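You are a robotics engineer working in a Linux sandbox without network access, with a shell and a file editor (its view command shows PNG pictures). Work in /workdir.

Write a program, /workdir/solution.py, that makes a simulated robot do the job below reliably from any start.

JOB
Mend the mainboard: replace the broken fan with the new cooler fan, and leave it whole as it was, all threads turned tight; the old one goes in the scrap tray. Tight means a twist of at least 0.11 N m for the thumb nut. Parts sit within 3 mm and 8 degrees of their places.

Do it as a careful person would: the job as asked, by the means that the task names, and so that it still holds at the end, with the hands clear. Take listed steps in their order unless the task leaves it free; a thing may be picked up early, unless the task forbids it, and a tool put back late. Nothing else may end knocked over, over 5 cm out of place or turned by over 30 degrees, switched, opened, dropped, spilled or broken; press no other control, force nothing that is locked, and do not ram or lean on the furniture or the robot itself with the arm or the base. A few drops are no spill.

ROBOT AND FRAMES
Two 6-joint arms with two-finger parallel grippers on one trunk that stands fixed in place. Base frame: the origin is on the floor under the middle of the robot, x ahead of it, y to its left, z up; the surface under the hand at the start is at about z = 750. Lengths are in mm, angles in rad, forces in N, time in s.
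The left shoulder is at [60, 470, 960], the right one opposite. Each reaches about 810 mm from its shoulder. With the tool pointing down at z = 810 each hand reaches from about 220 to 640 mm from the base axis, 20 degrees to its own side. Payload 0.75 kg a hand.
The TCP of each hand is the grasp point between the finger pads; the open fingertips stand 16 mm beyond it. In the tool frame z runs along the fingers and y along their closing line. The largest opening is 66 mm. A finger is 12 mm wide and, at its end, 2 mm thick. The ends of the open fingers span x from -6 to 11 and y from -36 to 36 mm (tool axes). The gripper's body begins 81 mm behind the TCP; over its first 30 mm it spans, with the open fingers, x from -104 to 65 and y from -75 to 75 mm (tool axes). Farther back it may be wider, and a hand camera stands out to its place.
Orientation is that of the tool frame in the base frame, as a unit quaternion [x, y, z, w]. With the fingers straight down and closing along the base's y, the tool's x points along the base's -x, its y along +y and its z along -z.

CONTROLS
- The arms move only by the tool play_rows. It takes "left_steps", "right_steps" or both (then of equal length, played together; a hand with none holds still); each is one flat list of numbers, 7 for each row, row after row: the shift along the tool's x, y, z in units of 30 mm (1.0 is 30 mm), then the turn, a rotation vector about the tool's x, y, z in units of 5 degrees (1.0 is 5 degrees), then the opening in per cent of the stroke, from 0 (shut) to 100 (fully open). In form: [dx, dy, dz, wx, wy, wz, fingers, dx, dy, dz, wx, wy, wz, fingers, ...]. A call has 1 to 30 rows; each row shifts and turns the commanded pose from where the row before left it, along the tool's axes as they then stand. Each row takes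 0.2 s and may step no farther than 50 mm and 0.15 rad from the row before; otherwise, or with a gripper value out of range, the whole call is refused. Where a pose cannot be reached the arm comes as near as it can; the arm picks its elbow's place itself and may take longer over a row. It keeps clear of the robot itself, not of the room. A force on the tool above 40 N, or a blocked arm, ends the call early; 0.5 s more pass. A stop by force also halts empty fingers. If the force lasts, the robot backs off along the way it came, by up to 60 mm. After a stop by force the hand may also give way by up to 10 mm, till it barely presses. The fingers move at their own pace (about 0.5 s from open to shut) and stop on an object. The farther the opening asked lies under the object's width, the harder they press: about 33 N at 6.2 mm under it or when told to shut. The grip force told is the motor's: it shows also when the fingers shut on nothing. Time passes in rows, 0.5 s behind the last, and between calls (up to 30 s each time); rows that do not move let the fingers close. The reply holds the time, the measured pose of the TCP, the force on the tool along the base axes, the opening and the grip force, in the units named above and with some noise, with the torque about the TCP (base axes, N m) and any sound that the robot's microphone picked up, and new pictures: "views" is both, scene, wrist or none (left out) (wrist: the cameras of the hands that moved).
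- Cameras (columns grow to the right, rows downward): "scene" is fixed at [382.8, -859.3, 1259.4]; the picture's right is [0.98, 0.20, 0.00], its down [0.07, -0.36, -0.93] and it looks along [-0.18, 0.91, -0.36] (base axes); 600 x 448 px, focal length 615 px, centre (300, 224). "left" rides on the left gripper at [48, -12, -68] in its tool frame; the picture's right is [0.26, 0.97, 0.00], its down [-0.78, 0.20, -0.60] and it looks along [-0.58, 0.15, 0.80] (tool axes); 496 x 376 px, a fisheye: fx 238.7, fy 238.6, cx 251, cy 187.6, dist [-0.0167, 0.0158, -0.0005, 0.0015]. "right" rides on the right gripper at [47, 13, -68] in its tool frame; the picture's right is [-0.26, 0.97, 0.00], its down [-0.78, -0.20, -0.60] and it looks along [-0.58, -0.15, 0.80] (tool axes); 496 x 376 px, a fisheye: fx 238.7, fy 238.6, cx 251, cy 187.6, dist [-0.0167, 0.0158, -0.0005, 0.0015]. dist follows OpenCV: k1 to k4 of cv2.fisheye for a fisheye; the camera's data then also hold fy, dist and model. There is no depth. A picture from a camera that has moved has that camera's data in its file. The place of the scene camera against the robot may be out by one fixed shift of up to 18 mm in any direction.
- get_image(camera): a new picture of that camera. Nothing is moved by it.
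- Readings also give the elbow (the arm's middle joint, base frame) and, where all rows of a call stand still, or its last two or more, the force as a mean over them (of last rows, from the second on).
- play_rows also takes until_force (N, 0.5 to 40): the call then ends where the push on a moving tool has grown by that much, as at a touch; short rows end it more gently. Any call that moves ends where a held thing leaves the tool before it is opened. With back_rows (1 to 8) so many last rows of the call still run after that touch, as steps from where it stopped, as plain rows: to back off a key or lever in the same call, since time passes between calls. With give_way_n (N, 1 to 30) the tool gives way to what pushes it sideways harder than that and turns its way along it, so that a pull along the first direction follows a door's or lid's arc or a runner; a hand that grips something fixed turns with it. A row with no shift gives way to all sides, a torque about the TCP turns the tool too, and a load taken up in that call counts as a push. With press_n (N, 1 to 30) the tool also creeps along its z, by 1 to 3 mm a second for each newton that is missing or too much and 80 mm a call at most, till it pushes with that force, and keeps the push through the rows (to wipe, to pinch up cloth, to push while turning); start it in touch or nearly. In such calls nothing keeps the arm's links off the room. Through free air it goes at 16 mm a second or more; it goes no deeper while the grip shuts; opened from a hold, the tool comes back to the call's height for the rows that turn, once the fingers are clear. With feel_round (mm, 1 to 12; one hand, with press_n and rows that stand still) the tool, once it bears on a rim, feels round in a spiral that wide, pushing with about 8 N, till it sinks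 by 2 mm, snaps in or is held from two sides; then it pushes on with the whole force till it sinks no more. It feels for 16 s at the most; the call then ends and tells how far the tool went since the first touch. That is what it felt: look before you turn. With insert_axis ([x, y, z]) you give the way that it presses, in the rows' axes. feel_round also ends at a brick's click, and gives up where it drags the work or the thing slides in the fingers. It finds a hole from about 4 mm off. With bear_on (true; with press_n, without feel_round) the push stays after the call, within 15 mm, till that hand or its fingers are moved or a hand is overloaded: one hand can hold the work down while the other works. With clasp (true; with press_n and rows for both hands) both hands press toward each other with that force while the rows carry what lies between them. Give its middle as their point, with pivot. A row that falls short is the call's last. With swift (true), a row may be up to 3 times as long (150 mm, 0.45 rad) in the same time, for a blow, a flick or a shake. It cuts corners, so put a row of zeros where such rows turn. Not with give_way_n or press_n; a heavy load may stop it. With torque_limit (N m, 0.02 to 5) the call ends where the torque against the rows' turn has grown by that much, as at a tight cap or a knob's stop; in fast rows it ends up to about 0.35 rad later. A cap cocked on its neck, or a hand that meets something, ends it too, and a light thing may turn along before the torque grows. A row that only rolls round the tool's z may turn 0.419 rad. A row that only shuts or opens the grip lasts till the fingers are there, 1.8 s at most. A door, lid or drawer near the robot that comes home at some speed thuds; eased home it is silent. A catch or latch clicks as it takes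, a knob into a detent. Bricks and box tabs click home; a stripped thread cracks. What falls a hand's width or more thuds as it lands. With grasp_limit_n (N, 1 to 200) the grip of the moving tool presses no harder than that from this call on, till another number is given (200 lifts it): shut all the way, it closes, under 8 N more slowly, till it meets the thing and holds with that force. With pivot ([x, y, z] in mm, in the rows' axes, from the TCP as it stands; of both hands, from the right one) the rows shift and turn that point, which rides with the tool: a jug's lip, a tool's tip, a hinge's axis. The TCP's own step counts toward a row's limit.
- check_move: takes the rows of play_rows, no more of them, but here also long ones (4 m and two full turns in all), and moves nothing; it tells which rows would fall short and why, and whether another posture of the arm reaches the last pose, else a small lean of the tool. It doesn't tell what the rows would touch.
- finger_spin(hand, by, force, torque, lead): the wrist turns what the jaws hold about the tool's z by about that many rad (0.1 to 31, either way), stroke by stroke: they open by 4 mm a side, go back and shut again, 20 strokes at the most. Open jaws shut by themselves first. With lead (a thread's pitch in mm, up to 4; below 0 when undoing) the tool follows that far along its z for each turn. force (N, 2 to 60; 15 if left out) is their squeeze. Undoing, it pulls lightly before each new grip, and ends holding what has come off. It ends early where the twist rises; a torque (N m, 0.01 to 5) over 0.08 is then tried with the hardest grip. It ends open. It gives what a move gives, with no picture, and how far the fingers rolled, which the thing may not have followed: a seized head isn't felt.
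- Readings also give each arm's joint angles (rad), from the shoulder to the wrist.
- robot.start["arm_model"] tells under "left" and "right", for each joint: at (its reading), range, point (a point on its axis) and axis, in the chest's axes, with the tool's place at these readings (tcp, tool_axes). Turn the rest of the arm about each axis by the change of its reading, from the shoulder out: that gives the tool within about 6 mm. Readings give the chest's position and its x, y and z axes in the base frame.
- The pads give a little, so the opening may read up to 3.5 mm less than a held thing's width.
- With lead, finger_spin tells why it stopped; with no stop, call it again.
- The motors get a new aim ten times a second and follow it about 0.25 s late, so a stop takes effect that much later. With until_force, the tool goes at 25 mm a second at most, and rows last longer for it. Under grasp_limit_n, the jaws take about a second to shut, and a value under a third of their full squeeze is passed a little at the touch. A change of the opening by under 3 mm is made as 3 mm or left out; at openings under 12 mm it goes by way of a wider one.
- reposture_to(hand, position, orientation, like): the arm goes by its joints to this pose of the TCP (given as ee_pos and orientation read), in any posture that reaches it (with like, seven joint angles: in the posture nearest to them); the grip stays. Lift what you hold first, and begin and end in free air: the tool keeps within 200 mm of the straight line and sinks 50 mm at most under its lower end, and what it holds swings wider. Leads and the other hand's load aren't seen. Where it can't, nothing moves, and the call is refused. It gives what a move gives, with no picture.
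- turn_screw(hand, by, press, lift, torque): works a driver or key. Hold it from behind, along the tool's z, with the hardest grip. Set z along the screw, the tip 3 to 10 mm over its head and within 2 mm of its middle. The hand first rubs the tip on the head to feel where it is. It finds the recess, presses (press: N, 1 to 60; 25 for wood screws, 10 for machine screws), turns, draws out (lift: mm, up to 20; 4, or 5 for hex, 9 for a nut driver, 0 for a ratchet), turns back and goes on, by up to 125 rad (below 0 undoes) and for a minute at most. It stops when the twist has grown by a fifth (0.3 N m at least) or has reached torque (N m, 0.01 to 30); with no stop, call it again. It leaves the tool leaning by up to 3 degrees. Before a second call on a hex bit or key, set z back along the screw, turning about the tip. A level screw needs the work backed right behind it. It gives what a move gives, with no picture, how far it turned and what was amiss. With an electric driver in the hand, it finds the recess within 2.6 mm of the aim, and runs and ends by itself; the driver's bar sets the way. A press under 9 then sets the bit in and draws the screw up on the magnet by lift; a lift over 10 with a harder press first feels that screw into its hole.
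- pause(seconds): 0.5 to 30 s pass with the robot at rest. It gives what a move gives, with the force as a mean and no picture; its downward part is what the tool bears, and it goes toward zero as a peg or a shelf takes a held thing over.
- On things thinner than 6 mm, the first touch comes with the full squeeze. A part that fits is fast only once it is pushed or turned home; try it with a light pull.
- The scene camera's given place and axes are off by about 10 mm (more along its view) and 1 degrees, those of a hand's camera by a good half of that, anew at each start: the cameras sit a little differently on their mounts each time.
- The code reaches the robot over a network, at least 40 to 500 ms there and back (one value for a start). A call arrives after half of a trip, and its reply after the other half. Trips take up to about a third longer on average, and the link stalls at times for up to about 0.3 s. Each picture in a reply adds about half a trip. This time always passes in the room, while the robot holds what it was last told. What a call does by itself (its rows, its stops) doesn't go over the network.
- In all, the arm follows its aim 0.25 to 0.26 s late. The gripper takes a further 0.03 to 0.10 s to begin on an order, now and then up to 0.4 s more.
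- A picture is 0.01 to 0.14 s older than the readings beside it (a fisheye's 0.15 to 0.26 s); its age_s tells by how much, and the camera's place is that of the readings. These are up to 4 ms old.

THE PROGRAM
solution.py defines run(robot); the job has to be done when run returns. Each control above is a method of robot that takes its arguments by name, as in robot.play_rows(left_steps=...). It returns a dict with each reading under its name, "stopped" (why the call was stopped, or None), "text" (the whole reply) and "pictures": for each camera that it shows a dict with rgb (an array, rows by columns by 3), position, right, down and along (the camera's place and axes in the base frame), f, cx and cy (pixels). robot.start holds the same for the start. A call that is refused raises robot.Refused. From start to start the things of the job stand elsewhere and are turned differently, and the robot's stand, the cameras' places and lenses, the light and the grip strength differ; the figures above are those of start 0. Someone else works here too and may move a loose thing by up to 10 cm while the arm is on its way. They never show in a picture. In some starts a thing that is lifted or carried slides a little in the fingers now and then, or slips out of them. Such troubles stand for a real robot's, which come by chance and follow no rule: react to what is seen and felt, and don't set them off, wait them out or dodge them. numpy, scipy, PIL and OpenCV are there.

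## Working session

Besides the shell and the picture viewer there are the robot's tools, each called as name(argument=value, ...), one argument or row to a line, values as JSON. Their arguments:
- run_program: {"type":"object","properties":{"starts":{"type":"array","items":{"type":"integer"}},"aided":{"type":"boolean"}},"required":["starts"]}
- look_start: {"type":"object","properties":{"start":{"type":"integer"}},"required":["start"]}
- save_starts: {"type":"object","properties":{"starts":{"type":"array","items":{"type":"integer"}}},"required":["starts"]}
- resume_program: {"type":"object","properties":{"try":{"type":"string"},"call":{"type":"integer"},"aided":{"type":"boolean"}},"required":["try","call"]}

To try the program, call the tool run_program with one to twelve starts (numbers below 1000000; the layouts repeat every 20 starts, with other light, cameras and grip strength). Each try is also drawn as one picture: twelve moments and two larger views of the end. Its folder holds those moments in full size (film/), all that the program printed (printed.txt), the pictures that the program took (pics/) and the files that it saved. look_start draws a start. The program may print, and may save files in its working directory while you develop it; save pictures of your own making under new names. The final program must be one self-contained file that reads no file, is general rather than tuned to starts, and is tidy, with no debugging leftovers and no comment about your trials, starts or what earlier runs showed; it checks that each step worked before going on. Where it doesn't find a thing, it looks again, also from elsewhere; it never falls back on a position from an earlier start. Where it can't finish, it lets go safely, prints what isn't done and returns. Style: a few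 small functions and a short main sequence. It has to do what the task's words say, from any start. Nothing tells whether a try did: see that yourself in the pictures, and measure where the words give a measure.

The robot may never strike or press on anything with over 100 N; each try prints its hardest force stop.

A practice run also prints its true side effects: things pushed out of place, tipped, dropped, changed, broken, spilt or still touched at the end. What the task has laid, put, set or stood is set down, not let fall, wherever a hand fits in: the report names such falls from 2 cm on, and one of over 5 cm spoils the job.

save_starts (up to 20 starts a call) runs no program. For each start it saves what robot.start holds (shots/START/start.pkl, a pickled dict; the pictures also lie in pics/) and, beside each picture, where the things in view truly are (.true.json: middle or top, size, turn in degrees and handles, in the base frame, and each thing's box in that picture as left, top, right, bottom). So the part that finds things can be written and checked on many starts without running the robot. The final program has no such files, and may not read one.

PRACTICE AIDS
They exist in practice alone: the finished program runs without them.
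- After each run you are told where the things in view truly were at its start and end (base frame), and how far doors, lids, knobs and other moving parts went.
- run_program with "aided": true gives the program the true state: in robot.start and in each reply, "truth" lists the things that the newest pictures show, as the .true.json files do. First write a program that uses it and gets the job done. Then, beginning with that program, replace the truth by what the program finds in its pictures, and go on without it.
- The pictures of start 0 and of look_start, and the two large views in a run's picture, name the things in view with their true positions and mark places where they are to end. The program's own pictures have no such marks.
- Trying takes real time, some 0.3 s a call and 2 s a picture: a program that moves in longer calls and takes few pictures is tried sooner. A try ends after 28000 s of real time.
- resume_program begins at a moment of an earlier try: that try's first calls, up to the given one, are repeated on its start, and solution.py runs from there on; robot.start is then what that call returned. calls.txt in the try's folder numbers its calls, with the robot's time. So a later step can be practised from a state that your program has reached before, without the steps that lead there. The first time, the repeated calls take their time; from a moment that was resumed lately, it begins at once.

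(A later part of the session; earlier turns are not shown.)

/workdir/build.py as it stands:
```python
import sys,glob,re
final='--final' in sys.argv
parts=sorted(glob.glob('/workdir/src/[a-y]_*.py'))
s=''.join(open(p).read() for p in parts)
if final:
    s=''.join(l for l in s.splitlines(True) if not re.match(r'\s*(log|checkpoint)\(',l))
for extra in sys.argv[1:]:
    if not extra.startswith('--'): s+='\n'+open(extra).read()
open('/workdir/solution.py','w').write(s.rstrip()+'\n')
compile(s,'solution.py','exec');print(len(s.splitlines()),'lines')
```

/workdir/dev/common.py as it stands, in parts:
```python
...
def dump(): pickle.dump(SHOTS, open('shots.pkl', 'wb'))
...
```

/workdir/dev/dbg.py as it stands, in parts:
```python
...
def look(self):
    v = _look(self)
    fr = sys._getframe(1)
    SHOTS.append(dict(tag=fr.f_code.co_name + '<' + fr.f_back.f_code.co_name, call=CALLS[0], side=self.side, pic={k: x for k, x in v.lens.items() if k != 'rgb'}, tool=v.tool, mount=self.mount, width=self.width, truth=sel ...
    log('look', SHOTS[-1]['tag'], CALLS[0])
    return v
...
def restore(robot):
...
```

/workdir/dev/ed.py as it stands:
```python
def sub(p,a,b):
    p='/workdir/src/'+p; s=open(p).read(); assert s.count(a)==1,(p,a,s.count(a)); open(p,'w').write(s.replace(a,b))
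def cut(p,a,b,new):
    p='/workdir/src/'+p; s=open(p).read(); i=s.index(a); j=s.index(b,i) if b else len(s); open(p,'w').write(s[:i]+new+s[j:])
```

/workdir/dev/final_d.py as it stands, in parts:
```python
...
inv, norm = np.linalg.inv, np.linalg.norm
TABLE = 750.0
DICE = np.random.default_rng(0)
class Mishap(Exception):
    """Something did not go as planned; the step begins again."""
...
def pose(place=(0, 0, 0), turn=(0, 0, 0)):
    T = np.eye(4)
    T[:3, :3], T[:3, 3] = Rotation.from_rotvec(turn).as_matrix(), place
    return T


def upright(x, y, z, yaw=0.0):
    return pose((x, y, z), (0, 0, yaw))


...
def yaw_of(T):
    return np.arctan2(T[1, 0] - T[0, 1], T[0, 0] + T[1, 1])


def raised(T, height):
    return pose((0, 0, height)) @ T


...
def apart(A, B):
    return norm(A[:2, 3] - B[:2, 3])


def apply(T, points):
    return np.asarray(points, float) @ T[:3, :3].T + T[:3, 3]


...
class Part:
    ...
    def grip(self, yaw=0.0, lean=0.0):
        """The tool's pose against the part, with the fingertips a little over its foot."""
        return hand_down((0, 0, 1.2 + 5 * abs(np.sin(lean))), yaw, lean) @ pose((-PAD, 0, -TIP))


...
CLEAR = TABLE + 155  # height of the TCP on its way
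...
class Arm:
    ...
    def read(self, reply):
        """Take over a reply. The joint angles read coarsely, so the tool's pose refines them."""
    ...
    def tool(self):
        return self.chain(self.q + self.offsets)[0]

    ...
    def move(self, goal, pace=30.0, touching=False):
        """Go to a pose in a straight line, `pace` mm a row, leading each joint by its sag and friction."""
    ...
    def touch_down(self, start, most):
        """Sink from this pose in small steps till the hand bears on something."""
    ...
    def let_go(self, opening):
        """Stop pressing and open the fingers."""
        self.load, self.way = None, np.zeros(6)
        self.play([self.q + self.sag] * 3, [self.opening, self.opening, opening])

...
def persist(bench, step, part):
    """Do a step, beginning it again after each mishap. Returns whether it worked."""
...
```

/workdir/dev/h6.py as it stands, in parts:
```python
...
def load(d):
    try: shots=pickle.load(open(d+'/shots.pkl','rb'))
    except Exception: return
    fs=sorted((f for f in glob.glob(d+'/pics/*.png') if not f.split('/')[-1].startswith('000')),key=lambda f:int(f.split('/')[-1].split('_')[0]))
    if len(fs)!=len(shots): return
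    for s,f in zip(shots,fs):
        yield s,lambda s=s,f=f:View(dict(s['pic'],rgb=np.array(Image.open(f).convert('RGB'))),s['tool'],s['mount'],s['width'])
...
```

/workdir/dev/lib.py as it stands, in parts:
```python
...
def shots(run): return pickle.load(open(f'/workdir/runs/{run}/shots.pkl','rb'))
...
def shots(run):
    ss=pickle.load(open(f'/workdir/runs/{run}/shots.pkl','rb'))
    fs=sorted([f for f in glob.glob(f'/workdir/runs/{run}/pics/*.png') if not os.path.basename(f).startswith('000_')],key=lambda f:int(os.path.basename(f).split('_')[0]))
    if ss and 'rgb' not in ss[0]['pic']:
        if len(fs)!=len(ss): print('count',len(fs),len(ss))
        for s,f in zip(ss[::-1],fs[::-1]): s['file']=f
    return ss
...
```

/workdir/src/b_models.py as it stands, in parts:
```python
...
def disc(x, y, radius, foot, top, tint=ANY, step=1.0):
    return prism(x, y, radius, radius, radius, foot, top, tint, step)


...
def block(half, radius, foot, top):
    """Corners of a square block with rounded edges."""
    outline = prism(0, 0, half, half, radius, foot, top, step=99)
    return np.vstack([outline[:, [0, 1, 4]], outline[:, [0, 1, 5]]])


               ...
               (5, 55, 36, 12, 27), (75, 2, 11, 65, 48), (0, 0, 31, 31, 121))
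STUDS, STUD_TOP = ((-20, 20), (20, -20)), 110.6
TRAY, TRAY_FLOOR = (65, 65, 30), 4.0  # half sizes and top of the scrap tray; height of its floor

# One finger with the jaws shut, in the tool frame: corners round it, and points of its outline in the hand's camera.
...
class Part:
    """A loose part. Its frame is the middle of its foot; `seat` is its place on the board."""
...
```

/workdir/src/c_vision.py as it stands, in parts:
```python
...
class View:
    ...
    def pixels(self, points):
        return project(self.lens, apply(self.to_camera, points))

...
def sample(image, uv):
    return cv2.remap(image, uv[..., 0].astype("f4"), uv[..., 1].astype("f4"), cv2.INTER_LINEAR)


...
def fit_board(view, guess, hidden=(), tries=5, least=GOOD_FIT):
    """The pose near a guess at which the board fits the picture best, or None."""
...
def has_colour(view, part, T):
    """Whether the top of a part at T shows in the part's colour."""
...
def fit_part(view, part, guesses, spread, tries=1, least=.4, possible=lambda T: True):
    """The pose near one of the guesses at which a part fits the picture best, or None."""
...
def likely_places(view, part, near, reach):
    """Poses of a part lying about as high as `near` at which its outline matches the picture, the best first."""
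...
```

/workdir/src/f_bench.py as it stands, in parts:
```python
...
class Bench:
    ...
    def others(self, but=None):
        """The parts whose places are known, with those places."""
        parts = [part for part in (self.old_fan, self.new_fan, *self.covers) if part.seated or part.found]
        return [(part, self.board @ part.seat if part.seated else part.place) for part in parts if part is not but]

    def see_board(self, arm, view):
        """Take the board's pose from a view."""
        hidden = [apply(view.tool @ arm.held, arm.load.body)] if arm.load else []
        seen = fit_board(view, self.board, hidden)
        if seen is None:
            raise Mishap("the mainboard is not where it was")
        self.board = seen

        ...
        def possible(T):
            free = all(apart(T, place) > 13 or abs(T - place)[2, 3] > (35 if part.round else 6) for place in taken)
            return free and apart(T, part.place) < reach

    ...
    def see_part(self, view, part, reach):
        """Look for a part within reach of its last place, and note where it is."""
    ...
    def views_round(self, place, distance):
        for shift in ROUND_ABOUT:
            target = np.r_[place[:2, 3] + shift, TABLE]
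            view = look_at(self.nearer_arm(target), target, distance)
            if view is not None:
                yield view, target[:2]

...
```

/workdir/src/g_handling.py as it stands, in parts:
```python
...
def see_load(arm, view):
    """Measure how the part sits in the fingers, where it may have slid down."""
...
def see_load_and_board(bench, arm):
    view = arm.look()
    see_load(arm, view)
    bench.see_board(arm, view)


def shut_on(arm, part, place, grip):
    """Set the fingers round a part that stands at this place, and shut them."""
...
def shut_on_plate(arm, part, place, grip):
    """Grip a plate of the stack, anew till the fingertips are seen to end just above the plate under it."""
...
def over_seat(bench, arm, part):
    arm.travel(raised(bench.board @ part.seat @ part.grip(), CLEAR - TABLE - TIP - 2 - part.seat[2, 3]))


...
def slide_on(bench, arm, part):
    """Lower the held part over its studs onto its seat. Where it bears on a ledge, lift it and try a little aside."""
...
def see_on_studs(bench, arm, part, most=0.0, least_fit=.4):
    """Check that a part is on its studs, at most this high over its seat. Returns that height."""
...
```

run_program(
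  starts=[95],
  aided=true,
)

```text
start 95: the program ran to its end; ended at 1561 s after 966 calls; force stops 0; side effects: none; picture: runs/054_start95/film.png
truly, at the start (base frame, mm): mainboard middle [297.0, -286.0, 805.0], turned -87.0 degrees; cooler fan middle [372.0, -90.0, 757.0], turned -89.0 degrees; air duct middle [297.0, -286.0, 820.0], turned -87.0 degrees; dust filter middle [297.0, -286.0, 831.0], turned -87.0 degrees; fan grille middle [297.0, -286.0, 840.0], turned -87.0 degrees; brass spacer middle [276.0, -267.0, 849.0], turned -87.0 degrees; brass spacer middle [318.0, -305.0, 849.0], turned -87.0 degrees; thumb nut middle [276.0, -267.0, 860.0], turned -87.0 degrees; thumb nut middle [318.0, -305.0, 860.0], turned -87.0 degrees; broken fan middle [297.0, -286.0, 805.0], turned -87.0 degrees; scrap top [314.0, 104.0, 754.0], turned -2.0 degrees; computer side cover middle [681.0, 670.0, 905.0], turned -87.0 degrees; hard drive middle [492.0, -445.0, 760.0], turned -89.0 degrees; paper ball middle [588.0, 262.0, 768.0]; case screw middle [500.0, 205.0, 768.0], turned -70.0 degrees; cross screwdriver middle [435.0, -605.0, 765.0], turned -86.0 degrees
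truly, at the end (base frame, mm): mainboard middle [295.0, -289.0, 805.0], turned -86.0 degrees; cooler fan middle [295.0, -289.0, 805.0], turned -86.0 degrees; air duct middle [295.0, -289.0, 820.0], turned -86.0 degrees; dust filter middle [294.0, -289.0, 831.0], turned -86.0 degrees; fan grille middle [294.0, -289.0, 840.0], turned -86.0 degrees; brass spacer middle [273.0, -271.0, 849.0], turned -86.0 degrees; brass spacer middle [316.0, -308.0, 849.0], turned -86.0 degrees; thumb nut middle [273.0, -270.0, 860.0], turned 143.0 degrees; thumb nut middle [316.0, -307.0, 860.0], turned 143.0 degrees; broken fan middle [311.0, 101.0, 761.0], turned -87.0 degrees; scrap top [314.0, 104.0, 754.0], turned -2.0 degrees; cross screwdriver middle [435.0, -605.0, 765.0], turned -86.0 degrees; hard drive middle [492.0, -445.0, 760.0], turned -89.0 degrees; scrap tray middle [314.0, 104.0, 765.0], turned -2.0 degrees; usb stick middle [500.0, -620.0, 754.0], turned -80.0 degrees; dock clone button middle [559.0, -535.0, 777.0], slid to -0.0 (shut 0.0, open 2.0)
truly, parts that move: dock clone button slides from 0 (shut) to 2 (open) mm: -0 at the start, -0 to -0 on the way, -0 at the end; dock test button slides from 0 (shut) to 2 (open) mm: -0 at the start, -0 to -0 on the way, -0 at the end; dock erase button slides from 0 (shut) to 2 (open) mm: -0 at the start, -0 to -0 on the way, -0 at the end
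The fan is replaced and both thumb nuts are tight.
```

```bash
cd /workdir; grep -n "depth\|=====\|shut \|MISHAP" runs/054_start95/log.txt | cut -c1-150 | sed -n 8,32p; ls runs/054_start95/*.pkl | tr '\n' ' '; sed -n 1,85p src/g_handling.py; grep -h "  depth" runs/05[01]*/log.txt | awk '{print $(NF-1), $NF}' | sort -n | awk '{a[$1]=a[$1]" "$2} END{for(k in a) print k":"a[k]}'
```

```text
255: 469 ===== lay_aside spacer call 232
263: 488 shut spacer 11.8 33.1 [ 3.27  0.3  16.7 ] [-0.3, -1.1, 0.6] call 243
283: 515 ===== lay_aside grille call 262
291: 536 shut grille 48.7 33.0 [ 2.88  0.12 17.03] [3.3, 2.2, 2.0] call 275
294: 537   depth grille 0 2.58
296: 551 shut grille 49.0 33.4 [ 2.92 -0.19 16.98] [-0.7, -0.9, 0.0] call 288
299: 552   depth grille 1 0.23
301: 562 shut grille 48.7 32.8 [ 4.01 -0.34 17.21] [-0.6, -0.5, 0.0] call 297
304: 563   depth grille 2 1.01
325: 593 ===== lay_aside dust filter call 318
333: 608 shut dust filter 48.7 33.2 [ 3.92  0.13 17.17] [0.1, 0.2, 0.4] call 325
336: 609   depth dust filter 0 1.16
356: 635 ===== lay_aside air duct call 344
364: 653 shut air duct 48.7 32.8 [ 3.71 -0.14 17.74] [1.2, 0.4, 1.5] call 355
367: 654   depth air duct 0 2.4
369: 664 shut air duct 48.7 32.6 [ 3.18  0.12 16.99] [-0.9, -0.4, 1.4] call 364
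372: 665   depth air duct 1 0.84
392: 693 ===== scrap broken fan call 383
402: 723 shut broken fan 48.7 32.9 [ 3.   -0.11 16.73] [-2.2, -1.2, 0.3] call 397
405: 724   depth broken fan 0 1.12
434: 788 shut broken fan 48.7 33.0 [ 3.92 -0.24 16.62] [-0.9, 1.8, 1.6] call 436
454: 814 ===== put_on cooler fan call 455
464: 843 shut cooler fan 48.7 33.0 [ 3.59 -0.31 17.49] [-1.5, -0.8, 0.3] call 472
500: 892 ===== put_on air duct call 511
510: 907 shut air duct 48.7 33.0 [ 3.42 -0.61 16.89] [-0.6, 0.2, 1.4] call 520
runs/054_start95/cp0000.pkl runs/054_start95/cp0044.pkl runs/054_start95/cp0118.pkl runs/054_start95/cp0207.pkl runs/054_start95/cp0232.pkl runs/054_start95/cp0262.pkl runs/054_start95/cp0318.pkl runs/054_start95/cp0344.pkl runs/054_start95/cp0383.pkl runs/054_start95/cp0455.pkl runs/054_start95/cp0511.pkl runs/054_start95/cp0554.pkl runs/054_start95/cp0601.pkl runs/054_start95/cp0636.pkl runs/054_start95/cp0667.pkl runs/054_start95/cp0707.pkl runs/054_start95/cp0836.pkl runs/054_start95/cp0963.pkl runs/054_start95/shots.pkl 

# ---------------------------------------------------------------- taking and setting down

def see_load(arm, view):
    """Measure how the part sits in the fingers, where it may have slid down."""
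    part = arm.load
    spread = [2, 2, 2, .01, .08, 1e-4] if part.round else [3, 3, 2, .02, .1, .03]
    guesses = [raised(view.tool @ arm.held, -slide) for slide in (0, 3, 6)]
    seen = fit_part(view, part, guesses, spread, tries=15)
    if seen is None:
        raise Mishap(f"the {part.name} does not sit well in the fingers")
    arm.held = inv(view.tool) @ seen


def see_load_and_board(bench, arm):
    view = arm.look()
    see_load(arm, view)
    bench.see_board(arm, view)


def shut_on(arm, part, place, grip):
    """Set the fingers round a part that stands at this place, and shut them."""
    arm.settle(place @ grip, .8, 10)
    held = inv(arm.tool) @ place
    arm.jaws(0)
    log('shut', part.name, arm.width, arm.reply[arm.side + '_grip_force'], held[:3, 3], arm.reply[arm.side + '_contact_force'], 'call', CALLS[0])
    if not arm.grips(part):
        raise Mishap(f"the fingers missed the {part.name}")
    arm.load, arm.held = part, pose((0, -held[1, 3], 0)) @ held


def shut_on_plate(arm, part, place, grip):
    """Grip a plate of the stack, anew till the fingertips are seen to end just above the plate under it."""
    for attempt in range(6):
        shut_on(arm, part, place, grip)
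        with suppress(Mishap):
            see_load(arm, arm.look())
            log('  depth', part.name, attempt, arm.held[2, 3] - TIP)
            if -.6 < (arm.held - inv(grip))[2, 3] < 1 + attempt / 2:
                return
            place = raised(place, (arm.tool @ arm.held - place)[2, 3])
        arm.let_go(part.opening)
    raise Mishap(f"the fingers find no good hold on the {part.name}")


def take_from_bench(bench, arm, part, grip):
    bench.use(arm).opening = part.opening
    for height, leeway in ((80, 22), (35, 10)):
        before = part.place
        arm.travel(raised(before @ grip, height))
        if not bench.see_part(arm.look(), part, 120) or apart(before, part.place) > leeway:
            raise Mishap(f"the {part.name} is not where it was")
    shut_on(arm, part, part.place, grip)
    arm.move(raised(arm.tool, 35), 10)
    see_load(arm, arm.look())


def over_seat(bench, arm, part):
    arm.travel(raised(bench.board @ part.seat @ part.grip(), CLEAR - TABLE - TIP - 2 - part.seat[2, 3]))


def take_from_stack(bench, arm, part, refuge):
    """Draw a part off its studs; `refuge` is where it is to be set down."""
    bench.use(arm).opening = part.opening
    over_seat(bench, arm, part)
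    see_on_studs(bench, arm, part, RISE * part.threaded)
    place = unscrew(bench, arm, part) if part.threaded else bench.board @ part.seat
    (shut_on if part.round else shut_on_plate)(arm, part, place, part.grip())
    part.seated, part.place = False, refuge
    arm.move(arm.tool @ arm.held @ pose((0, 0, bench.board[2, 3] + STUD_TOP + 10 - place[2, 3])) @ inv(arm.held), 4)
    see_load_and_board(bench, arm)


def set_down(bench, arm, place):
    """Lower the held part till it stands at this place, let go and see that it is there."""
    part = arm.load
    arm.travel(raised(place @ inv(arm.held), 35))
    see_load(arm, arm.look())
    arm.settle(raised(place @ inv(arm.held), 9), 2, 10)
    arm.touch_down(arm.tool, 20)
    standing = levelled(arm.tool @ arm.held)
    log('down', part.name, show(inv(place) @ standing), arm.reply[arm.side + '_contact_force'])
    if standing[2, 3] > place[2, 3] + 6:
        raise Mishap(f"something lies under the {part.name}")
0: 0.24 0.33 0.39 0.71 0.89 0.91 0.97 0.99 1.0 1.07 1.24 1.26 1.31 1.34 1.37 1.4 1.41 1.42 1.43 1.44 1.45 1.45 1.47 1.48 1.54 1.57 1.57 1.59 1.66 1.69 1.7 1.79 1.87 1.94 1.95 1.95 1.98 2.06 2.14 2.15 2.21 2.21 2.23 2.26 2.28 2.32 2.9 3.13
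1: 0.51 0.83 0.91 1.01 1.21 1.43 1.58 1.59 1.94 1.96 2.64
2: 1.0
```

```bash
cd /workdir; ls shots | tr '\n' ' '; for s in 70 62; do grep "===== lay_aside grille" runs/051_start$s/log.txt; done
cat > dev/exp_double.py <<'E'
def run(robot):
    try:
        bench, name, part = restore(robot)
        arm = bench.right
        for part in bench.covers[2::-1]:
            for extra in (-2.5, 1.0):
                arm.opening = part.opening
                over_seat(bench, arm, part)
                see_on_studs(bench, arm, part)
                shut_on(arm, part, raised(bench.board @ part.seat, extra), part.grip())
                arm.held = inv(arm.tool) @ bench.board @ part.seat
                low = arm.tool
                for lift in (12, 20):
                    arm.move(raised(low, lift), 4)
                    v = arm.look()
                    SHOTS[-1].update(tag='exp', part=part.name, extra=extra, lift=lift, board=bench.board)
                arm.move(raised(low, 3), 4)
                arm.touch_down(arm.tool, 6)
                arm.let_go(part.opening)
                arm.move(raised(arm.tool, CLEAR - arm.tool[2, 3]), 10)
            if part.name != 'air duct':
                persist(bench, lay_aside, part)
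    finally:
        pickle.dump(SHOTS, open('shots.pkl', 'wb'))
E
printf '/workdir/runs/054_start95/cp0262.pkl\n' > dev/resume.txt; for s in 70 62; do n=$(grep "===== lay_aside grille" runs/051_start$s/log.txt | head -1 | awk '{print $NF}'); printf '/workdir/runs/051_start%s/cp%04d.pkl\n' $s $n >> dev/resume.txt; done; cat dev/resume.txt; python3 build.py dev/dbg.py dev/exp_double.py
```

```text
0 1 10 1000 1001 1002 1003 1004 1005 1006 1007 1008 1009 1010 1011 1012 1013 1014 1015 1016 1017 1018 1019 1020 1021 1022 1023 1024 1025 1026 1027 1028 1029 1030 1031 1032 1033 1034 1035 1036 1037 1038 1039 1040 1041 1042 1043 1044 1045 1046 1047 1048 1049 1050 1051 1052 1053 1054 1055 1056 1057 1058 1059 1065 1068 1070 1075 1077 1085 1088 1090 1095 1097 11 1105 1108 1110 1115 1117 1125 1130 1135 1137 1145 12 13 14 15 16 17 18 19 2 21 25 3 35 36 37 39 4 41 45 49 5 6 7 8 9  525 ===== lay_aside grille call 263
 555 ===== lay_aside grille call 283
/workdir/runs/054_start95/cp0262.pkl
/workdir/runs/051_start70/cp0263.pkl
/workdir/runs/051_start62/cp0283.pkl
1280 lines
```

save_starts(
  starts=[95,70,62],
)

```text
shots/95: start.pkl, pics/000_scene.true.json, pics/000_right.true.json, pics/000_left.true.json
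shots/70: start.pkl, pics/000_scene.true.json, pics/000_right.true.json, pics/000_left.true.json
shots/62: start.pkl, pics/000_scene.true.json, pics/000_right.true.json, pics/000_left.true.json
```

resume_program(
  try="054_start95",
  call=262,
  aided=true,
)

```text
start 95: the program crashed; ended at 662 s after 100 calls; force stops 1, the hardest at 41 N; side effects: mb filter is still touched; picture: runs/056_start95/film.png
truly, at the start (base frame, mm): mainboard middle [297.0, -286.0, 805.0], turned -87.0 degrees; cooler fan middle [372.0, -90.0, 757.0], turned -89.0 degrees; air duct middle [297.0, -286.0, 820.0], turned -87.0 degrees; dust filter middle [297.0, -286.0, 831.0], turned -87.0 degrees; fan grille middle [297.0, -286.0, 840.0], turned -87.0 degrees; brass spacer middle [276.0, -267.0, 849.0], turned -87.0 degrees; brass spacer middle [318.0, -305.0, 849.0], turned -87.0 degrees; thumb nut middle [276.0, -267.0, 860.0], turned -87.0 degrees; thumb nut middle [318.0, -305.0, 860.0], turned -87.0 degrees; broken fan middle [297.0, -286.0, 805.0], turned -87.0 degrees; scrap top [314.0, 104.0, 754.0], turned -2.0 degrees; computer side cover middle [681.0, 670.0, 905.0], turned -87.0 degrees; hard drive middle [492.0, -445.0, 760.0], turned -89.0 degrees; paper ball middle [588.0, 262.0, 768.0]; case screw middle [500.0, 205.0, 768.0], turned -70.0 degrees; cross screwdriver middle [435.0, -605.0, 765.0], turned -86.0 degrees
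truly, at the end (base frame, mm): mainboard middle [297.0, -287.0, 805.0], turned -87.0 degrees; cooler fan middle [372.0, -90.0, 757.0], turned -89.0 degrees; air duct middle [297.0, -287.0, 820.0], turned -87.0 degrees; dust filter middle [297.0, -286.0, 851.0], turned -87.0 degrees; fan grille middle [358.0, -437.0, 754.0], turned -87.0 degrees; brass spacer middle [311.0, -484.0, 755.0], turned -86.0 degrees; brass spacer middle [273.0, -478.0, 755.0], turned -88.0 degrees; thumb nut middle [257.0, -438.0, 756.0], turned -179.0 degrees; thumb nut middle [297.0, -445.0, 756.0], turned -117.0 degrees; broken fan middle [297.0, -287.0, 805.0], turned -87.0 degrees; scrap top [314.0, 104.0, 754.0], turned -2.0 degrees; hard drive middle [493.0, -316.0, 760.0], turned -91.0 degrees; hard drive middle [492.0, -185.0, 760.0], turned -89.0 degrees; hard drive middle [492.0, -445.0, 760.0], turned -89.0 degrees; scrap tray middle [314.0, 104.0, 765.0], turned -2.0 degrees; right patch plug middle [568.0, -90.0, 757.0], turned -90.0 degrees
truly, parts that move: dock clone button slides from 0 (shut) to 2 (open) mm: -0 at the start, -0 to -0 on the way, -0 at the end; dock test button slides from 0 (shut) to 2 (open) mm: -0 at the start, -0 to -0 on the way, -0 at the end
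Traceback (most recent call last):
  File "solution.py", line 1273, in run
    arm.move(raised(low, 3), 4)
    ~~~~~~~~^^^^^^^^^^^^^^^^^^^
  File "solution.py", line 511, in move
    self.play(aims + aims[-1:])
    ~~~~~~~~~^^^^^^^^^^^^^^^^^^
  File "solution.py", line 488, in play
    raise Mishap(stopped or f"the {self.side} arm fell short")
<run_path>.Mishap: stopped in row 6 (right hand): the force on the tool passed its limit at 41 N (the readings are from after the stop); the commanded pose is now the measured one
```

```bash
cd /workdir; cut -c1-170 runs/056_start95/log.txt | grep -v "fit\|board" | tail -32; python3 - <<'E'
import pickle,glob,cv2,numpy as np
d='runs/056_start95';S=pickle.load(open(d+'/shots.pkl','rb'))
fs=sorted((f for f in glob.glob(d+'/pics/*.png')),key=lambda f:int(f.split('/')[-1].split('_')[0]))
fs=fs[-len(S):];ims=[]
for s,f in zip(S,fs):
    if s['tag']=='exp':
        im=cv2.resize(cv2.imread(f)[60:190,165:325],None,fx=3,fy=3,interpolation=cv2.INTER_CUBIC)
        cv2.putText(im,f"{s['part']} {s['extra']} {s['lift']}",(3,14),0,.5,(255,0,255),1);ims.append(im)
        print(s['part'],s['extra'],s['lift'],[(t['name'],t.get('centre'),t.get('tilt')) for t in s['truth'] if t['name'] in('air duct','dust filter','fan grille','broken fan')])
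ims+=[ims[0]*0]*(-len(ims)%4)
cv2.imwrite('v/z.png',np.vstack([np.hstack(ims[i:i+4]) for i in range(0,len(ims),4)]))
E
```

```text
 586 look shut_on_plate<take_from_stack 308
 586   depth grille 0 1.78
 596 look set_down<shift 314
 600   settled 2 [-0.5   0.87 -0.5 ] [ 3.4  0.1 -4.3]
 601   sink 1.5 -0.43 3.8
 603   sink 3.0 -1.2 4.0
 604   sink 4.5 -0.93 3.7
 605   sink 6.0 -0.66 3.1
 606   sink 7.5 -0.15 3.0
 607   sink 9.0 -0.04 5.4
 608   sink 10.5 1.11 9.7
 609   sink 12.0 2.07 17.5
 609 down grille [-1.04  1.79 -1.41  0.    0.   -0.08] [-2.5, -0.6, 17.5]
 613 look set_down<shift 328
 613   peaks [0.85 0.31]
 613 seen grille [ 365.07 -436.59  749.09    0.      0.      3.15] False
 619 look see_on_studs<run 331
 619 seat dust filter [-0.07  0.52  0.73 -1.5   1.23 -0.47]
 629   settled 7 [-0.34 -0.61  0.36] [ 2.   2.5 -3.3]
 631 shut dust filter 49.0 32.9 [ 3.08  0.62 17.56] [-1.6, -0.2, 0.2] call 340
 634 look run<<module> 342
 636 look run<<module> 344
 639   sink 1.5 -0.54 3.1
 640   sink 3.0 0.34 10.8
 641   sink 4.5 1.75 15.7
 647 look see_on_studs<run 352
 647 seat dust filter [-0.3   0.63  0.54 -1.42  1.03 -0.36]
 653   settled 3 [ 0.28 -0.1  -0.58] [ 0.9  1.1 -4.1]
 655 shut dust filter 48.7 33.2 [ 3.79  0.16 16.61] [1.3, 0.8, 0.5] call 357
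 657 look run<<module> 359
 659 look run<<module> 361
 661 WORDS stops so far: 1, the hardest at 41 N | stopped in row 6 (right hand): the force on the tool passed its limit at 41 N (the readings are from after the stop); th
grille -2.5 12 [('air duct', [297.0, -286.0, 820.0], 0), ('dust filter', [297.0, -286.0, 843.0], 0), ('fan grille', [297.0, -286.0, 852.0], 0), ('broken fan', [297.0, -286.0, 805.0], 0)]
grille -2.5 20 [('air duct', [297.0, -286.0, 820.0], 0), ('dust filter', [297.0, -287.0, 851.0], 0), ('fan grille', [297.0, -287.0, 859.0], 0), ('broken fan', [297.0, -286.0, 805.0], 0)]
grille 1.0 12 [('air duct', [297.0, -286.0, 820.0], 0), ('dust filter', [297.0, -286.0, 831.0], 0), ('fan grille', [298.0, -286.0, 852.0], 0), ('broken fan', [297.0, -286.0, 805.0], 0)]
grille 1.0 20 [('air duct', [297.0, -286.0, 820.0], 0), ('dust filter', [297.0, -286.0, 831.0], 0), ('fan grille', [297.0, -286.0, 860.0], 0), ('broken fan', [297.0, -286.0, 805.0], 0)]
dust filter -2.5 12 [('air duct', [297.0, -286.0, 833.0], 0), ('dust filter', [297.0, -286.0, 845.0], 0), ('fan grille', [358.0, -437.0, 754.0], 0), ('broken fan', [297.0, -287.0, 805.0], 0)]
dust filter -2.5 20 [('air duct', [297.0, -286.0, 841.0], 0), ('dust filter', [297.0, -286.0, 853.0], 0), ('fan grille', [358.0, -437.0, 754.0], 0), ('broken fan', [297.0, -287.0, 805.0], 0)]
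dust filter 1.0 12 [('air duct', [297.0, -287.0, 820.0], 0), ('dust filter', [297.0, -286.0, 845.0], 0), ('fan grille', [358.0, -437.0, 754.0], 0), ('broken fan', [297.0, -287.0, 805.0], 0)]
dust filter 1.0 20 [('air duct', [297.0, -287.0, 820.0], 0), ('dust filter', [297.0, -286.0, 852.0], 0), ('fan grille', [358.0, -437.0, 754.0], 0), ('broken fan', [297.0, -287.0, 805.0], 0)]
```

View /workdir/v/z.png

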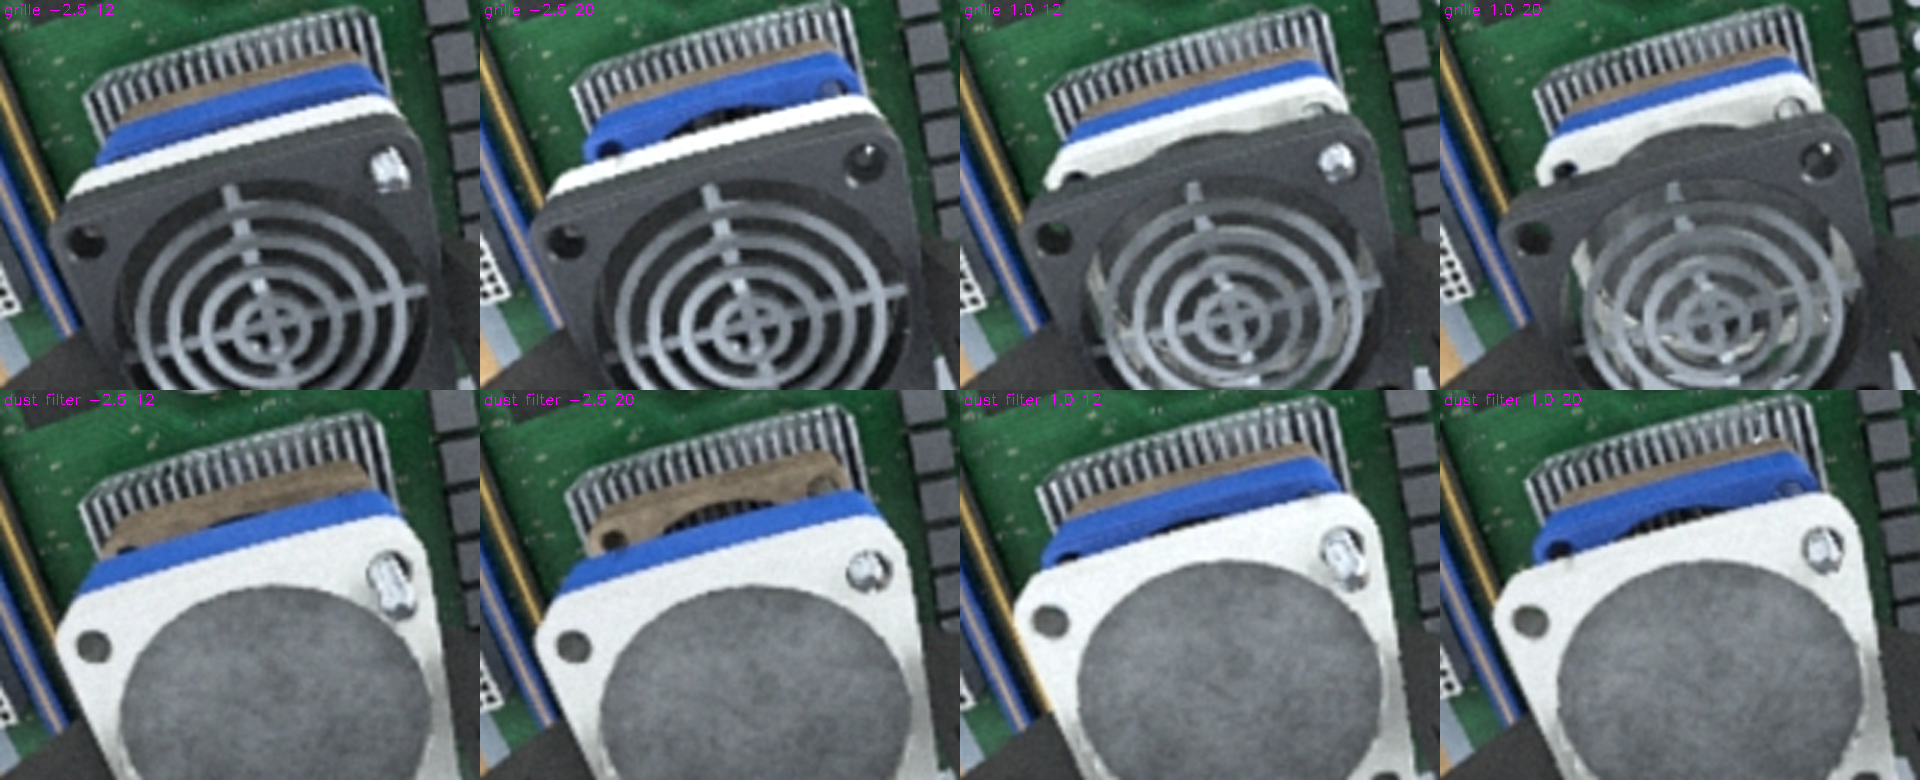

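```bash
cd /workdir; cp -r src src_v6; cat dev/ed.py; grep -n "def has_colour" -A9 src/c_vision.py; grep -n "def spot_astray" -A42 src/f_bench.py; sed -n 140,168p src/g_handling.py; grep -n "class Part" -B2 -A14 src/b_models.py
```

```text
def sub(p,a,b):
    p='/workdir/src/'+p; s=open(p).read(); assert s.count(a)==1,(p,a,s.count(a)); open(p,'w').write(s.replace(a,b))
def cut(p,a,b,new):
    p='/workdir/src/'+p; s=open(p).read(); i=s.index(a); j=s.index(b,i) if b else len(s); open(p,'w').write(s[:i]+new+s[j:])
167:def has_colour(view, part, T):
168-    """Whether the top of a part at T shows in the part's colour."""
169-    ring = apply(T, disc(0, 0, part.hue_radius, 0, part.height)[:, [0, 1, 5]])
170-    colour = np.median(sample(view.image, view.pixels(ring)[None]), 1, keepdims=True)
171-    hue, saturation, _ = cv2.cvtColor(colour, cv2.COLOR_RGB2HSV)[0, 0]
172-    if part.hues is None:
173-        return saturation < .3
174-    return saturation > .15 and (hue - part.hues[0]) % 360 < part.hues[1] - part.hues[0]
175-
176-
55:    def spot_astray(self, view, part, reach):
56-        """The pose of a part that may lie askew and at any height, or None."""
57-        def possible(T):
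58-            free = all(apart(T, place) > 13 or abs(T - place)[2, 3] > (35 if part.round else 6) for place in taken)
59-            return free and apart(T, part.place) < reach
60-
61-        taken = [place for other, place in self.others(part) if other.hues == part.hues]
62-        taken += [self.board @ part.seat] * part.threaded  # a nut on its stud is not to be pulled
63-        spread = [2, 2, 4, .01, .01, 1e-4] if part.round else [3, 3, 6, .2, .2, .05]
64-        levels = (upright(*part.place[:2, 3], TABLE + z, yaw_of(part.place)) for z in range(0, 125, 8))
65-        guesses = [guess for level in levels for guess in likely_places(view, part, level, reach)[:3]]
66-        seen = fit_part(view, part, [part.place, *guesses], spread, 4, .68, possible)
67-        return None if seen is None else raised(seen, max(self.board[2, 3] - seen[2, 3], 0))
68-
69-    def see_part(self, view, part, reach):
70-        """Look for a part within reach of its last place, and note where it is."""
71-        seen = (self.spot_astray if part.astray else self.spot_on_bench)(view, part, reach)
72-        part.found = seen is not None
73-        if part.found:
74-            part.place = seen
75-            log('seen', part.name, show(part.place), part.astray)
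76-        return part.found
77-
78-    def views_round(self, place, distance):
79-        for shift in ROUND_ABOUT:
80-            target = np.r_[place[:2, 3] + shift, TABLE]
81-            view = look_at(self.nearer_arm(target), target, distance)
82-            if view is not None:
83-                yield view, target[:2]
84-
85-    def find_part(self, part):
86-        """Make sure that a part's place is known, looking further and further round its last one."""
87-        reach = 130 if part.astray else 260
88-        sights = (self.see_part(view, part, reach) for view, _ in self.views_round(part.place, 240))
89-        if not (part.seated or part.found or any(sights)):
90-            part.lose(part.place @ pose(DICE.normal(size=3) * 15))
91-            raise Mishap(f"the {part.name} is not to be seen")
92-
93-    def find_tray(self):
94-        if self.tray is None:
95-            trays = (search_tray(*sight) for sight in self.views_round(upright(*MIDDLE + (60, 180), 0), 320))
96-            self.tray = next((tray for tray in trays if tray is not None), None)
97-        if self.tray is None:
    """The tool's pose that puts the held part in line with its seat, this high over it."""
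    return bench.board @ arm.load.seat @ pose((*aside, height)) @ inv(arm.held)


def line_up(bench, arm, height):
    """Hold the part in line with its studs, by a new look at both."""
    arm.settle(on_studs(bench, arm, height + 1.5), 1.5, 6)
    see_load_and_board(bench, arm)
    arm.settle(on_studs(bench, arm, height), .7, 6)


def slide_on(bench, arm, part):
    """Lower the held part over its studs onto its seat. Where it bears on a ledge, lift it and try a little aside."""
    height, aside = STUD_TOP - part.seat[2, 3], np.zeros(2)
    for attempt in range(8):
        line_up(bench, arm, height + 2)
        height, caught = off_seat(bench, arm)[2], 0
        while caught < 8:
            before, spot, step = height, aside + .3 * DICE.normal(size=2) * (caught > 0), 3 + caught / 2
            if caught and arm.force[2] > 7:
                arm.move(on_studs(bench, arm, height + 1, spot), touching=True)
                step = 2.5
            arm.move(on_studs(bench, arm, max(height - step, -2), spot), touching=True)
            *error, height = off_seat(bench, arm)
            log('  slide', caught, show(inv(bench.board @ part.seat) @ arm.tool @ arm.held), arm.force.tolist(), aside)
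            if height < 1.2 + attempt / 2:
                return
            aside = np.clip(aside - .6 * np.array(error), -1.5, 1.5)
            caught = caught + 1 if height > before - 1 else 0
78-
79-
80:class Part:
81-    """A loose part. Its frame is the middle of its foot; `seat` is its place on the board."""
82-
83-    def __init__(self, name, half, height, seat, hues=None, hue_radius=5.0, seated=True):
84-        self.name, self.half, self.height, self.seat = name, half, height, upright(*seat)
85-        self.hues, self.hue_radius = hues, hue_radius
86-        self.round, self.threaded = half < 20, "nut" in name
87-        self.opening = min(2 * half + 13, 64)
88-        self.body = block(half, 4, 0, height)
89-        self.seated, self.place = seated, None  # `place` is where it lies when off its seat
90-        self.found = self.astray = False  # a part gone astray may lie askew and on top of other things
91-        if self.round:
92-            foot, bore, step = (2.8, 2.1, .7) if self.threaded else (0, 3.0, 1.5)
93-            lines = [disc(0, 0, half, foot, height), disc(0, 0, half, height, np.nan),
94-                     disc(0, 0, bore, height, height, step=step)]
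```

```bash
cd /workdir; python3 - <<'E'
exec(open('dev/ed.py').read())
sub('c_vision.py','''def has_colour(view, part, T):
    """Whether the top of a part at T shows in the part's colour."""
    ring = apply(T, disc(0, 0, part.hue_radius, 0, part.height)[:, [0, 1, 5]])
    colour = np.median(sample(view.image, view.pixels(ring)[None]), 1, keepdims=True)
''','''def has_colour(view, part, T, spots=None):
    """Whether the top of a part at T shows in the part's colour, at these spots or round its middle."""
    spots = disc(0, 0, part.hue_radius, 0, 0)[:, :2] if spots is None else spots
    points = apply(T, [(x, y, part.height) for x, y in spots])
    colour = np.median(sample(view.image, view.pixels(points)[None]), 1, keepdims=True)
''')
sub('b_models.py','''        self.found = self.astray = False  # a part gone astray may lie askew and on top of other things
''','''        self.found = self.astray = False  # a part gone astray may lie askew and on top of other things
        self.margin = .5  # how much higher than elsewhere a plate is gripped on the stack
''')
sub('b_models.py','''STUDS, STUD_TOP = ((-20, 20), (20, -20)), 110.6
''','''STUDS, STUD_TOP = ((-20, 20), (20, -20)), 110.6
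RIM = [(-24.5, side * y) for side in (1, -1) for y in range(8, 17)]  # of a plate; shows while another is held over it
''')
cut('f_bench.py','''        def possible(T):
            free = all''','''        seen = fit_part(view, part, [part.place, *guesses]''','''        def possible(T):
            free = all(apart(T, top) > 13 or abs(raised(T, part.height) - top)[2, 3] > (35 if part.round else 5)
                       for top in tops)
            return free and apart(T, part.place) < reach

        tops = [raised(place, other.height) for other, place in self.others(part) if other.half == part.half]
        tops += [raised(self.board @ part.seat, part.height)] * part.threaded  # a nut on its stud is not to be pulled
        spread = [2, 2, 4, .01, .01, 1e-4] if part.round else [3, 3, 6, .2, .2, .05]
        levels = (upright(*part.place[:2, 3], TABLE + z, yaw_of(part.place)) for z in range(0, 125, 8))
        guesses = [guess for level in levels for guess in likely_places(view, part, level, reach)[:3]]
''')
cut('f_bench.py','''        """Make sure that a part's place is known''','''    def find_tray''','''        """Make sure that a part's place is known, looking further and further round its last one.

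        Searches take turns: near by for a part lying anyhow, and farther afield for one flat on the bench."""
        reach = 130 if part.astray else 260
        sights = (self.see_part(view, part, reach) for view, _ in self.views_round(part.place, 240))
        if not (part.seated or part.found or any(sights)):
            part.astray = not part.astray
            part.place = upright(*part.place[:2, 3] + 15 * DICE.normal(size=2), self.board[2, 3], yaw_of(part.place))
            raise Mishap(f"the {part.name} is not to be seen")

''')
sub('g_handling.py','''    see_load(arm, view)
    bench.see_board(arm, view)
''','''    see_load(arm, view)
    bench.see_board(arm, view)
    return view
''')
cut('g_handling.py','''    (shut_on if part.round else shut_on_plate)''','''def set_down''','''    if part.round:
        shut_on(arm, part, place, part.grip())
    else:
        shut_on_plate(arm, part, place, raised(part.grip(), part.margin))
    part.seated, part.place = False, refuge
    lift = bench.board[2, 3] + STUD_TOP + (10 if part.round else 5) - place[2, 3]
    arm.move(arm.tool @ arm.held @ pose((0, 0, lift)) @ inv(arm.held), 4)
    check_lifted_alone(bench, arm, part)


def check_lifted_alone(bench, arm, part):
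    """See that the plate under a lifted one has stayed on its seat. If not, put both back, to grip higher next time."""
    view, under = see_load_and_board(bench, arm), bench.plate_under(part)
    if under and part.margin < 2 and not has_colour(view, under, bench.board @ under.seat, RIM):
        part.margin += 1.2
        slide_on(bench, arm, part)
        part.seated = True
        arm.let_go(part.opening)
        raise Mishap(f"the {under.name} has come up with the {part.name}")


''')
sub('f_bench.py','''    def see_board(self, arm, view):''','''    def plate_under(self, part):
        """The plate on which a plate of the old stack rests, or None."""
        return dict(zip(self.covers[:3], (self.old_fan, *self.covers))).get(part)

    def see_board(self, arm, view):''')
E
python3 build.py --final
cat > dev/h13.py <<'E'
exec(open('/workdir/dev/h6.py').read().rsplit("if __name__",1)[0])
P={'grille':Part("dust filter", 25, 9, (0, 0, 76.6)),'dust filter':Part("air duct", 25, 14, (0, 0, 62.6), (195, 255), 24),'air duct':Part("broken fan", 25, 15, (0, 0, 47.6), (5, 45))}
def hsv(v,p,T):
    c=np.median(sample(v.image,v.pixels(apply(T,[(x,y,p.height) for x,y in RIM]))[None]),1,keepdims=True);return cv2.cvtColor(c,cv2.COLOR_RGB2HSV)[0,0]
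def job(d):
    res=[];cps=[(int(f[-8:-4]),pickle.load(open(f,'rb'))) for f in sorted(glob.glob(d+'/cp*.pkl'))]
    for s,mk in load(d):
        if s['tag']=='see_load_and_board<take_from_stack' and s['load'] in P:
            cp=[c for n,c in cps if n<s['call']][-1];v=mk();u=P[s['load']]
            B=fit_board(v,cp['board'],[apply(v.tool@s['held'],block(25,4,0,14))],tries=15)
            if B is None: continue
            z=[t['centre'][2] for t in s['truth'] or [] if t['name']==u.name]
            res.append((s['load'],d[-13:],has_colour(v,u,B@u.seat,RIM),hsv(v,u,B@u.seat),z))
    return res
if __name__=='__main__':
    R=sum(Pool(2).map(job,ds+['/workdir/runs/054_start95']),[])
    for k in P:
        A=np.array([r[3] for r in R if r[0]==k and r[2]]);print(k,len(A),A.min(0),np.median(A,0),A.max(0))
        for r in R:
            if r[0]==k and not r[2]: print('   alarm',r)
E
export OMP_NUM_THREADS=1; python3 dev/h13.py
```

```text
1197 lines
grille 40 [ 14.61   0.   175.46] [ 66.85   0.04 240.82] [352.83   0.11 255.  ]
dust filter 40 [219.34   0.6  144.37] [221.08   0.65 186.75] [222.82   0.71 240.76]
air duct 38 [ 25.31   0.16 112.43] [ 33.5    0.24 149.78] [ 41.95   0.31 172.4 ]
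   alarm ('air duct', 's/041_start49', np.False_, array([220.54,   0.05, 129.99], dtype=float32), [861.0])
   alarm ('air duct', 's/051_start74', np.False_, array([ 42.44,   0.14, 118.32], dtype=float32), [805.0])
```

```bash
cd /workdir; python3 - <<'E'
exec(open('dev/ed.py').read())
sub('f_bench.py','''    def plate_under(self, part):
        """The plate on which a plate of the old stack rests, or None."""
        return dict(zip(self.covers[:3], (self.old_fan, *self.covers))).get(part)

''','')
sub('b_models.py','''        self.margin = .5  # how much higher than elsewhere a plate is gripped on the stack
''','''        self.margin = .5 if height < 10 else 3.0  # how much higher than elsewhere a plate is gripped on the stack
''')
cut('g_handling.py','''    check_lifted_alone(bench, arm, part)
''','''        part.margin += 1.2''','''    view = see_load_and_board(bench, arm)
    if not part.round and part.margin < 2:
        check_lifted_alone(bench, arm, part, view)


def check_lifted_alone(bench, arm, part, view):
    """See that the plate under a lifted one has stayed on its seat. If not, put both back, to grip higher next time."""
    under = bench.covers[bench.covers.index(part) - 1]
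    if not has_colour(view, under, bench.board @ under.seat, RIM):
''')
E
cat > dev/exp_double.py <<'E'
_plate = shut_on_plate
DEEP = {'grille': -2.0, 'dust filter': -2.0}
def shut_on_plate(arm, part, place, grip):
    if part.name in DEEP:
        shut_on(arm, part, raised(place, DEEP.pop(part.name) - part.margin), grip)
        arm.held = inv(arm.tool) @ place
    else:
        _plate(arm, part, place, grip)
if open('/workdir/dev/mode.txt').read().strip() == 'blind':
    check_lifted_alone = lambda *a: None
    DEEP = {'grille': -1.6}
E
echo see > dev/mode.txt; echo 4 > dev/nsteps.txt; python3 build.py dev/dbg.py dev/exp_double.py
```

```text
1292 lines
```

resume_program(
  try="054_start95",
  call=262,
  aided=true,
)

```text
start 95: the program ran to its end; ended at 1123 s after 304 calls; force stops 0; side effects: none; picture: runs/057_start95/film.png
truly, at the start (base frame, mm): mainboard middle [297.0, -286.0, 805.0], turned -87.0 degrees; cooler fan middle [372.0, -90.0, 757.0], turned -89.0 degrees; air duct middle [297.0, -286.0, 820.0], turned -87.0 degrees; dust filter middle [297.0, -286.0, 831.0], turned -87.0 degrees; fan grille middle [297.0, -286.0, 840.0], turned -87.0 degrees; brass spacer middle [276.0, -267.0, 849.0], turned -87.0 degrees; brass spacer middle [318.0, -305.0, 849.0], turned -87.0 degrees; thumb nut middle [276.0, -267.0, 860.0], turned -87.0 degrees; thumb nut middle [318.0, -305.0, 860.0], turned -87.0 degrees; broken fan middle [297.0, -286.0, 805.0], turned -87.0 degrees; scrap top [314.0, 104.0, 754.0], turned -2.0 degrees; computer side cover middle [681.0, 670.0, 905.0], turned -87.0 degrees; hard drive middle [492.0, -445.0, 760.0], turned -89.0 degrees; paper ball middle [588.0, 262.0, 768.0]; case screw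 middle [500.0, 205.0, 768.0], turned -70.0 degrees; cross screwdriver middle [435.0, -605.0, 765.0], turned -86.0 degrees
truly, at the end (base frame, mm): mainboard middle [297.0, -286.0, 805.0], turned -87.0 degrees; cooler fan middle [372.0, -90.0, 757.0], turned -89.0 degrees; air duct middle [281.0, -533.0, 757.0], turned -87.0 degrees; dust filter middle [367.0, -446.0, 754.0], turned -87.0 degrees; fan grille middle [332.0, -348.0, 781.0], turned -57.0 degrees; brass spacer middle [311.0, -484.0, 755.0], turned -86.0 degrees; brass spacer middle [273.0, -478.0, 755.0], turned -88.0 degrees; thumb nut middle [257.0, -438.0, 756.0], turned -179.0 degrees; thumb nut middle [297.0, -445.0, 756.0], turned -117.0 degrees; broken fan middle [308.0, 109.0, 761.0], turned -87.0 degrees; scrap top [314.0, 110.0, 754.0], turned -2.0 degrees; scrap tray middle [314.0, 110.0, 765.0], turned -2.0 degrees; steel parts dish middle [490.0, 185.0, 771.0], turned -90.0 degrees; case screw middle [510.0, 167.0, 768.0], turned 125.0 degrees; case screw middle [500.0, 205.0, 768.0], turned -70.0 degrees; patch lead middle [502.0, 9.0, 753.0]
truly, parts that move: dock clone button slides from 0 (shut) to 2 (open) mm: -0 at the start, -0 to -0 on the way, -0 at the end; dock test button slides from 0 (shut) to 2 (open) mm: -0 at the start, -0 to -0 on the way, -0 at the end; dock erase button slides from 0 (shut) to 2 (open) mm: -0 at the start, -0 to -0 on the way, -0 at the end; label print button slides from 0 (shut) to 2 (open) mm: -0 at the start, -0 to -0 on the way, -0 at the end; cable test button slides from 0 (shut) to 2 (open) mm: -0 at the start, -0 to -0 on the way, -0 at the end; cable tester power switch slides from 0 (shut) to 12 (open) mm: 0 at the start, 0 to 0 on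 the way, 0 at the end
Mishap: the dust filter has come up with the grille.
Mishap: stopped in row 8 (right hand): the held thing left the tool; the commanded pose is now the measured one.
Mishap: there is no way to move the grille to a free place.
Mishap: there is no way to move the grille to a free place.
Mishap: there is no way to move the grille to a free place.
Mishap: there is no way to move the grille to a free place.
Mishap: there is no way to move the grille to a free place.
Mishap: the grille is not where it was.
Mishap: there is no way to move the grille to a free place.
Mishap: there is no way to move the grille to a free place.
Mishap: the air duct has come up with the dust filter.
```

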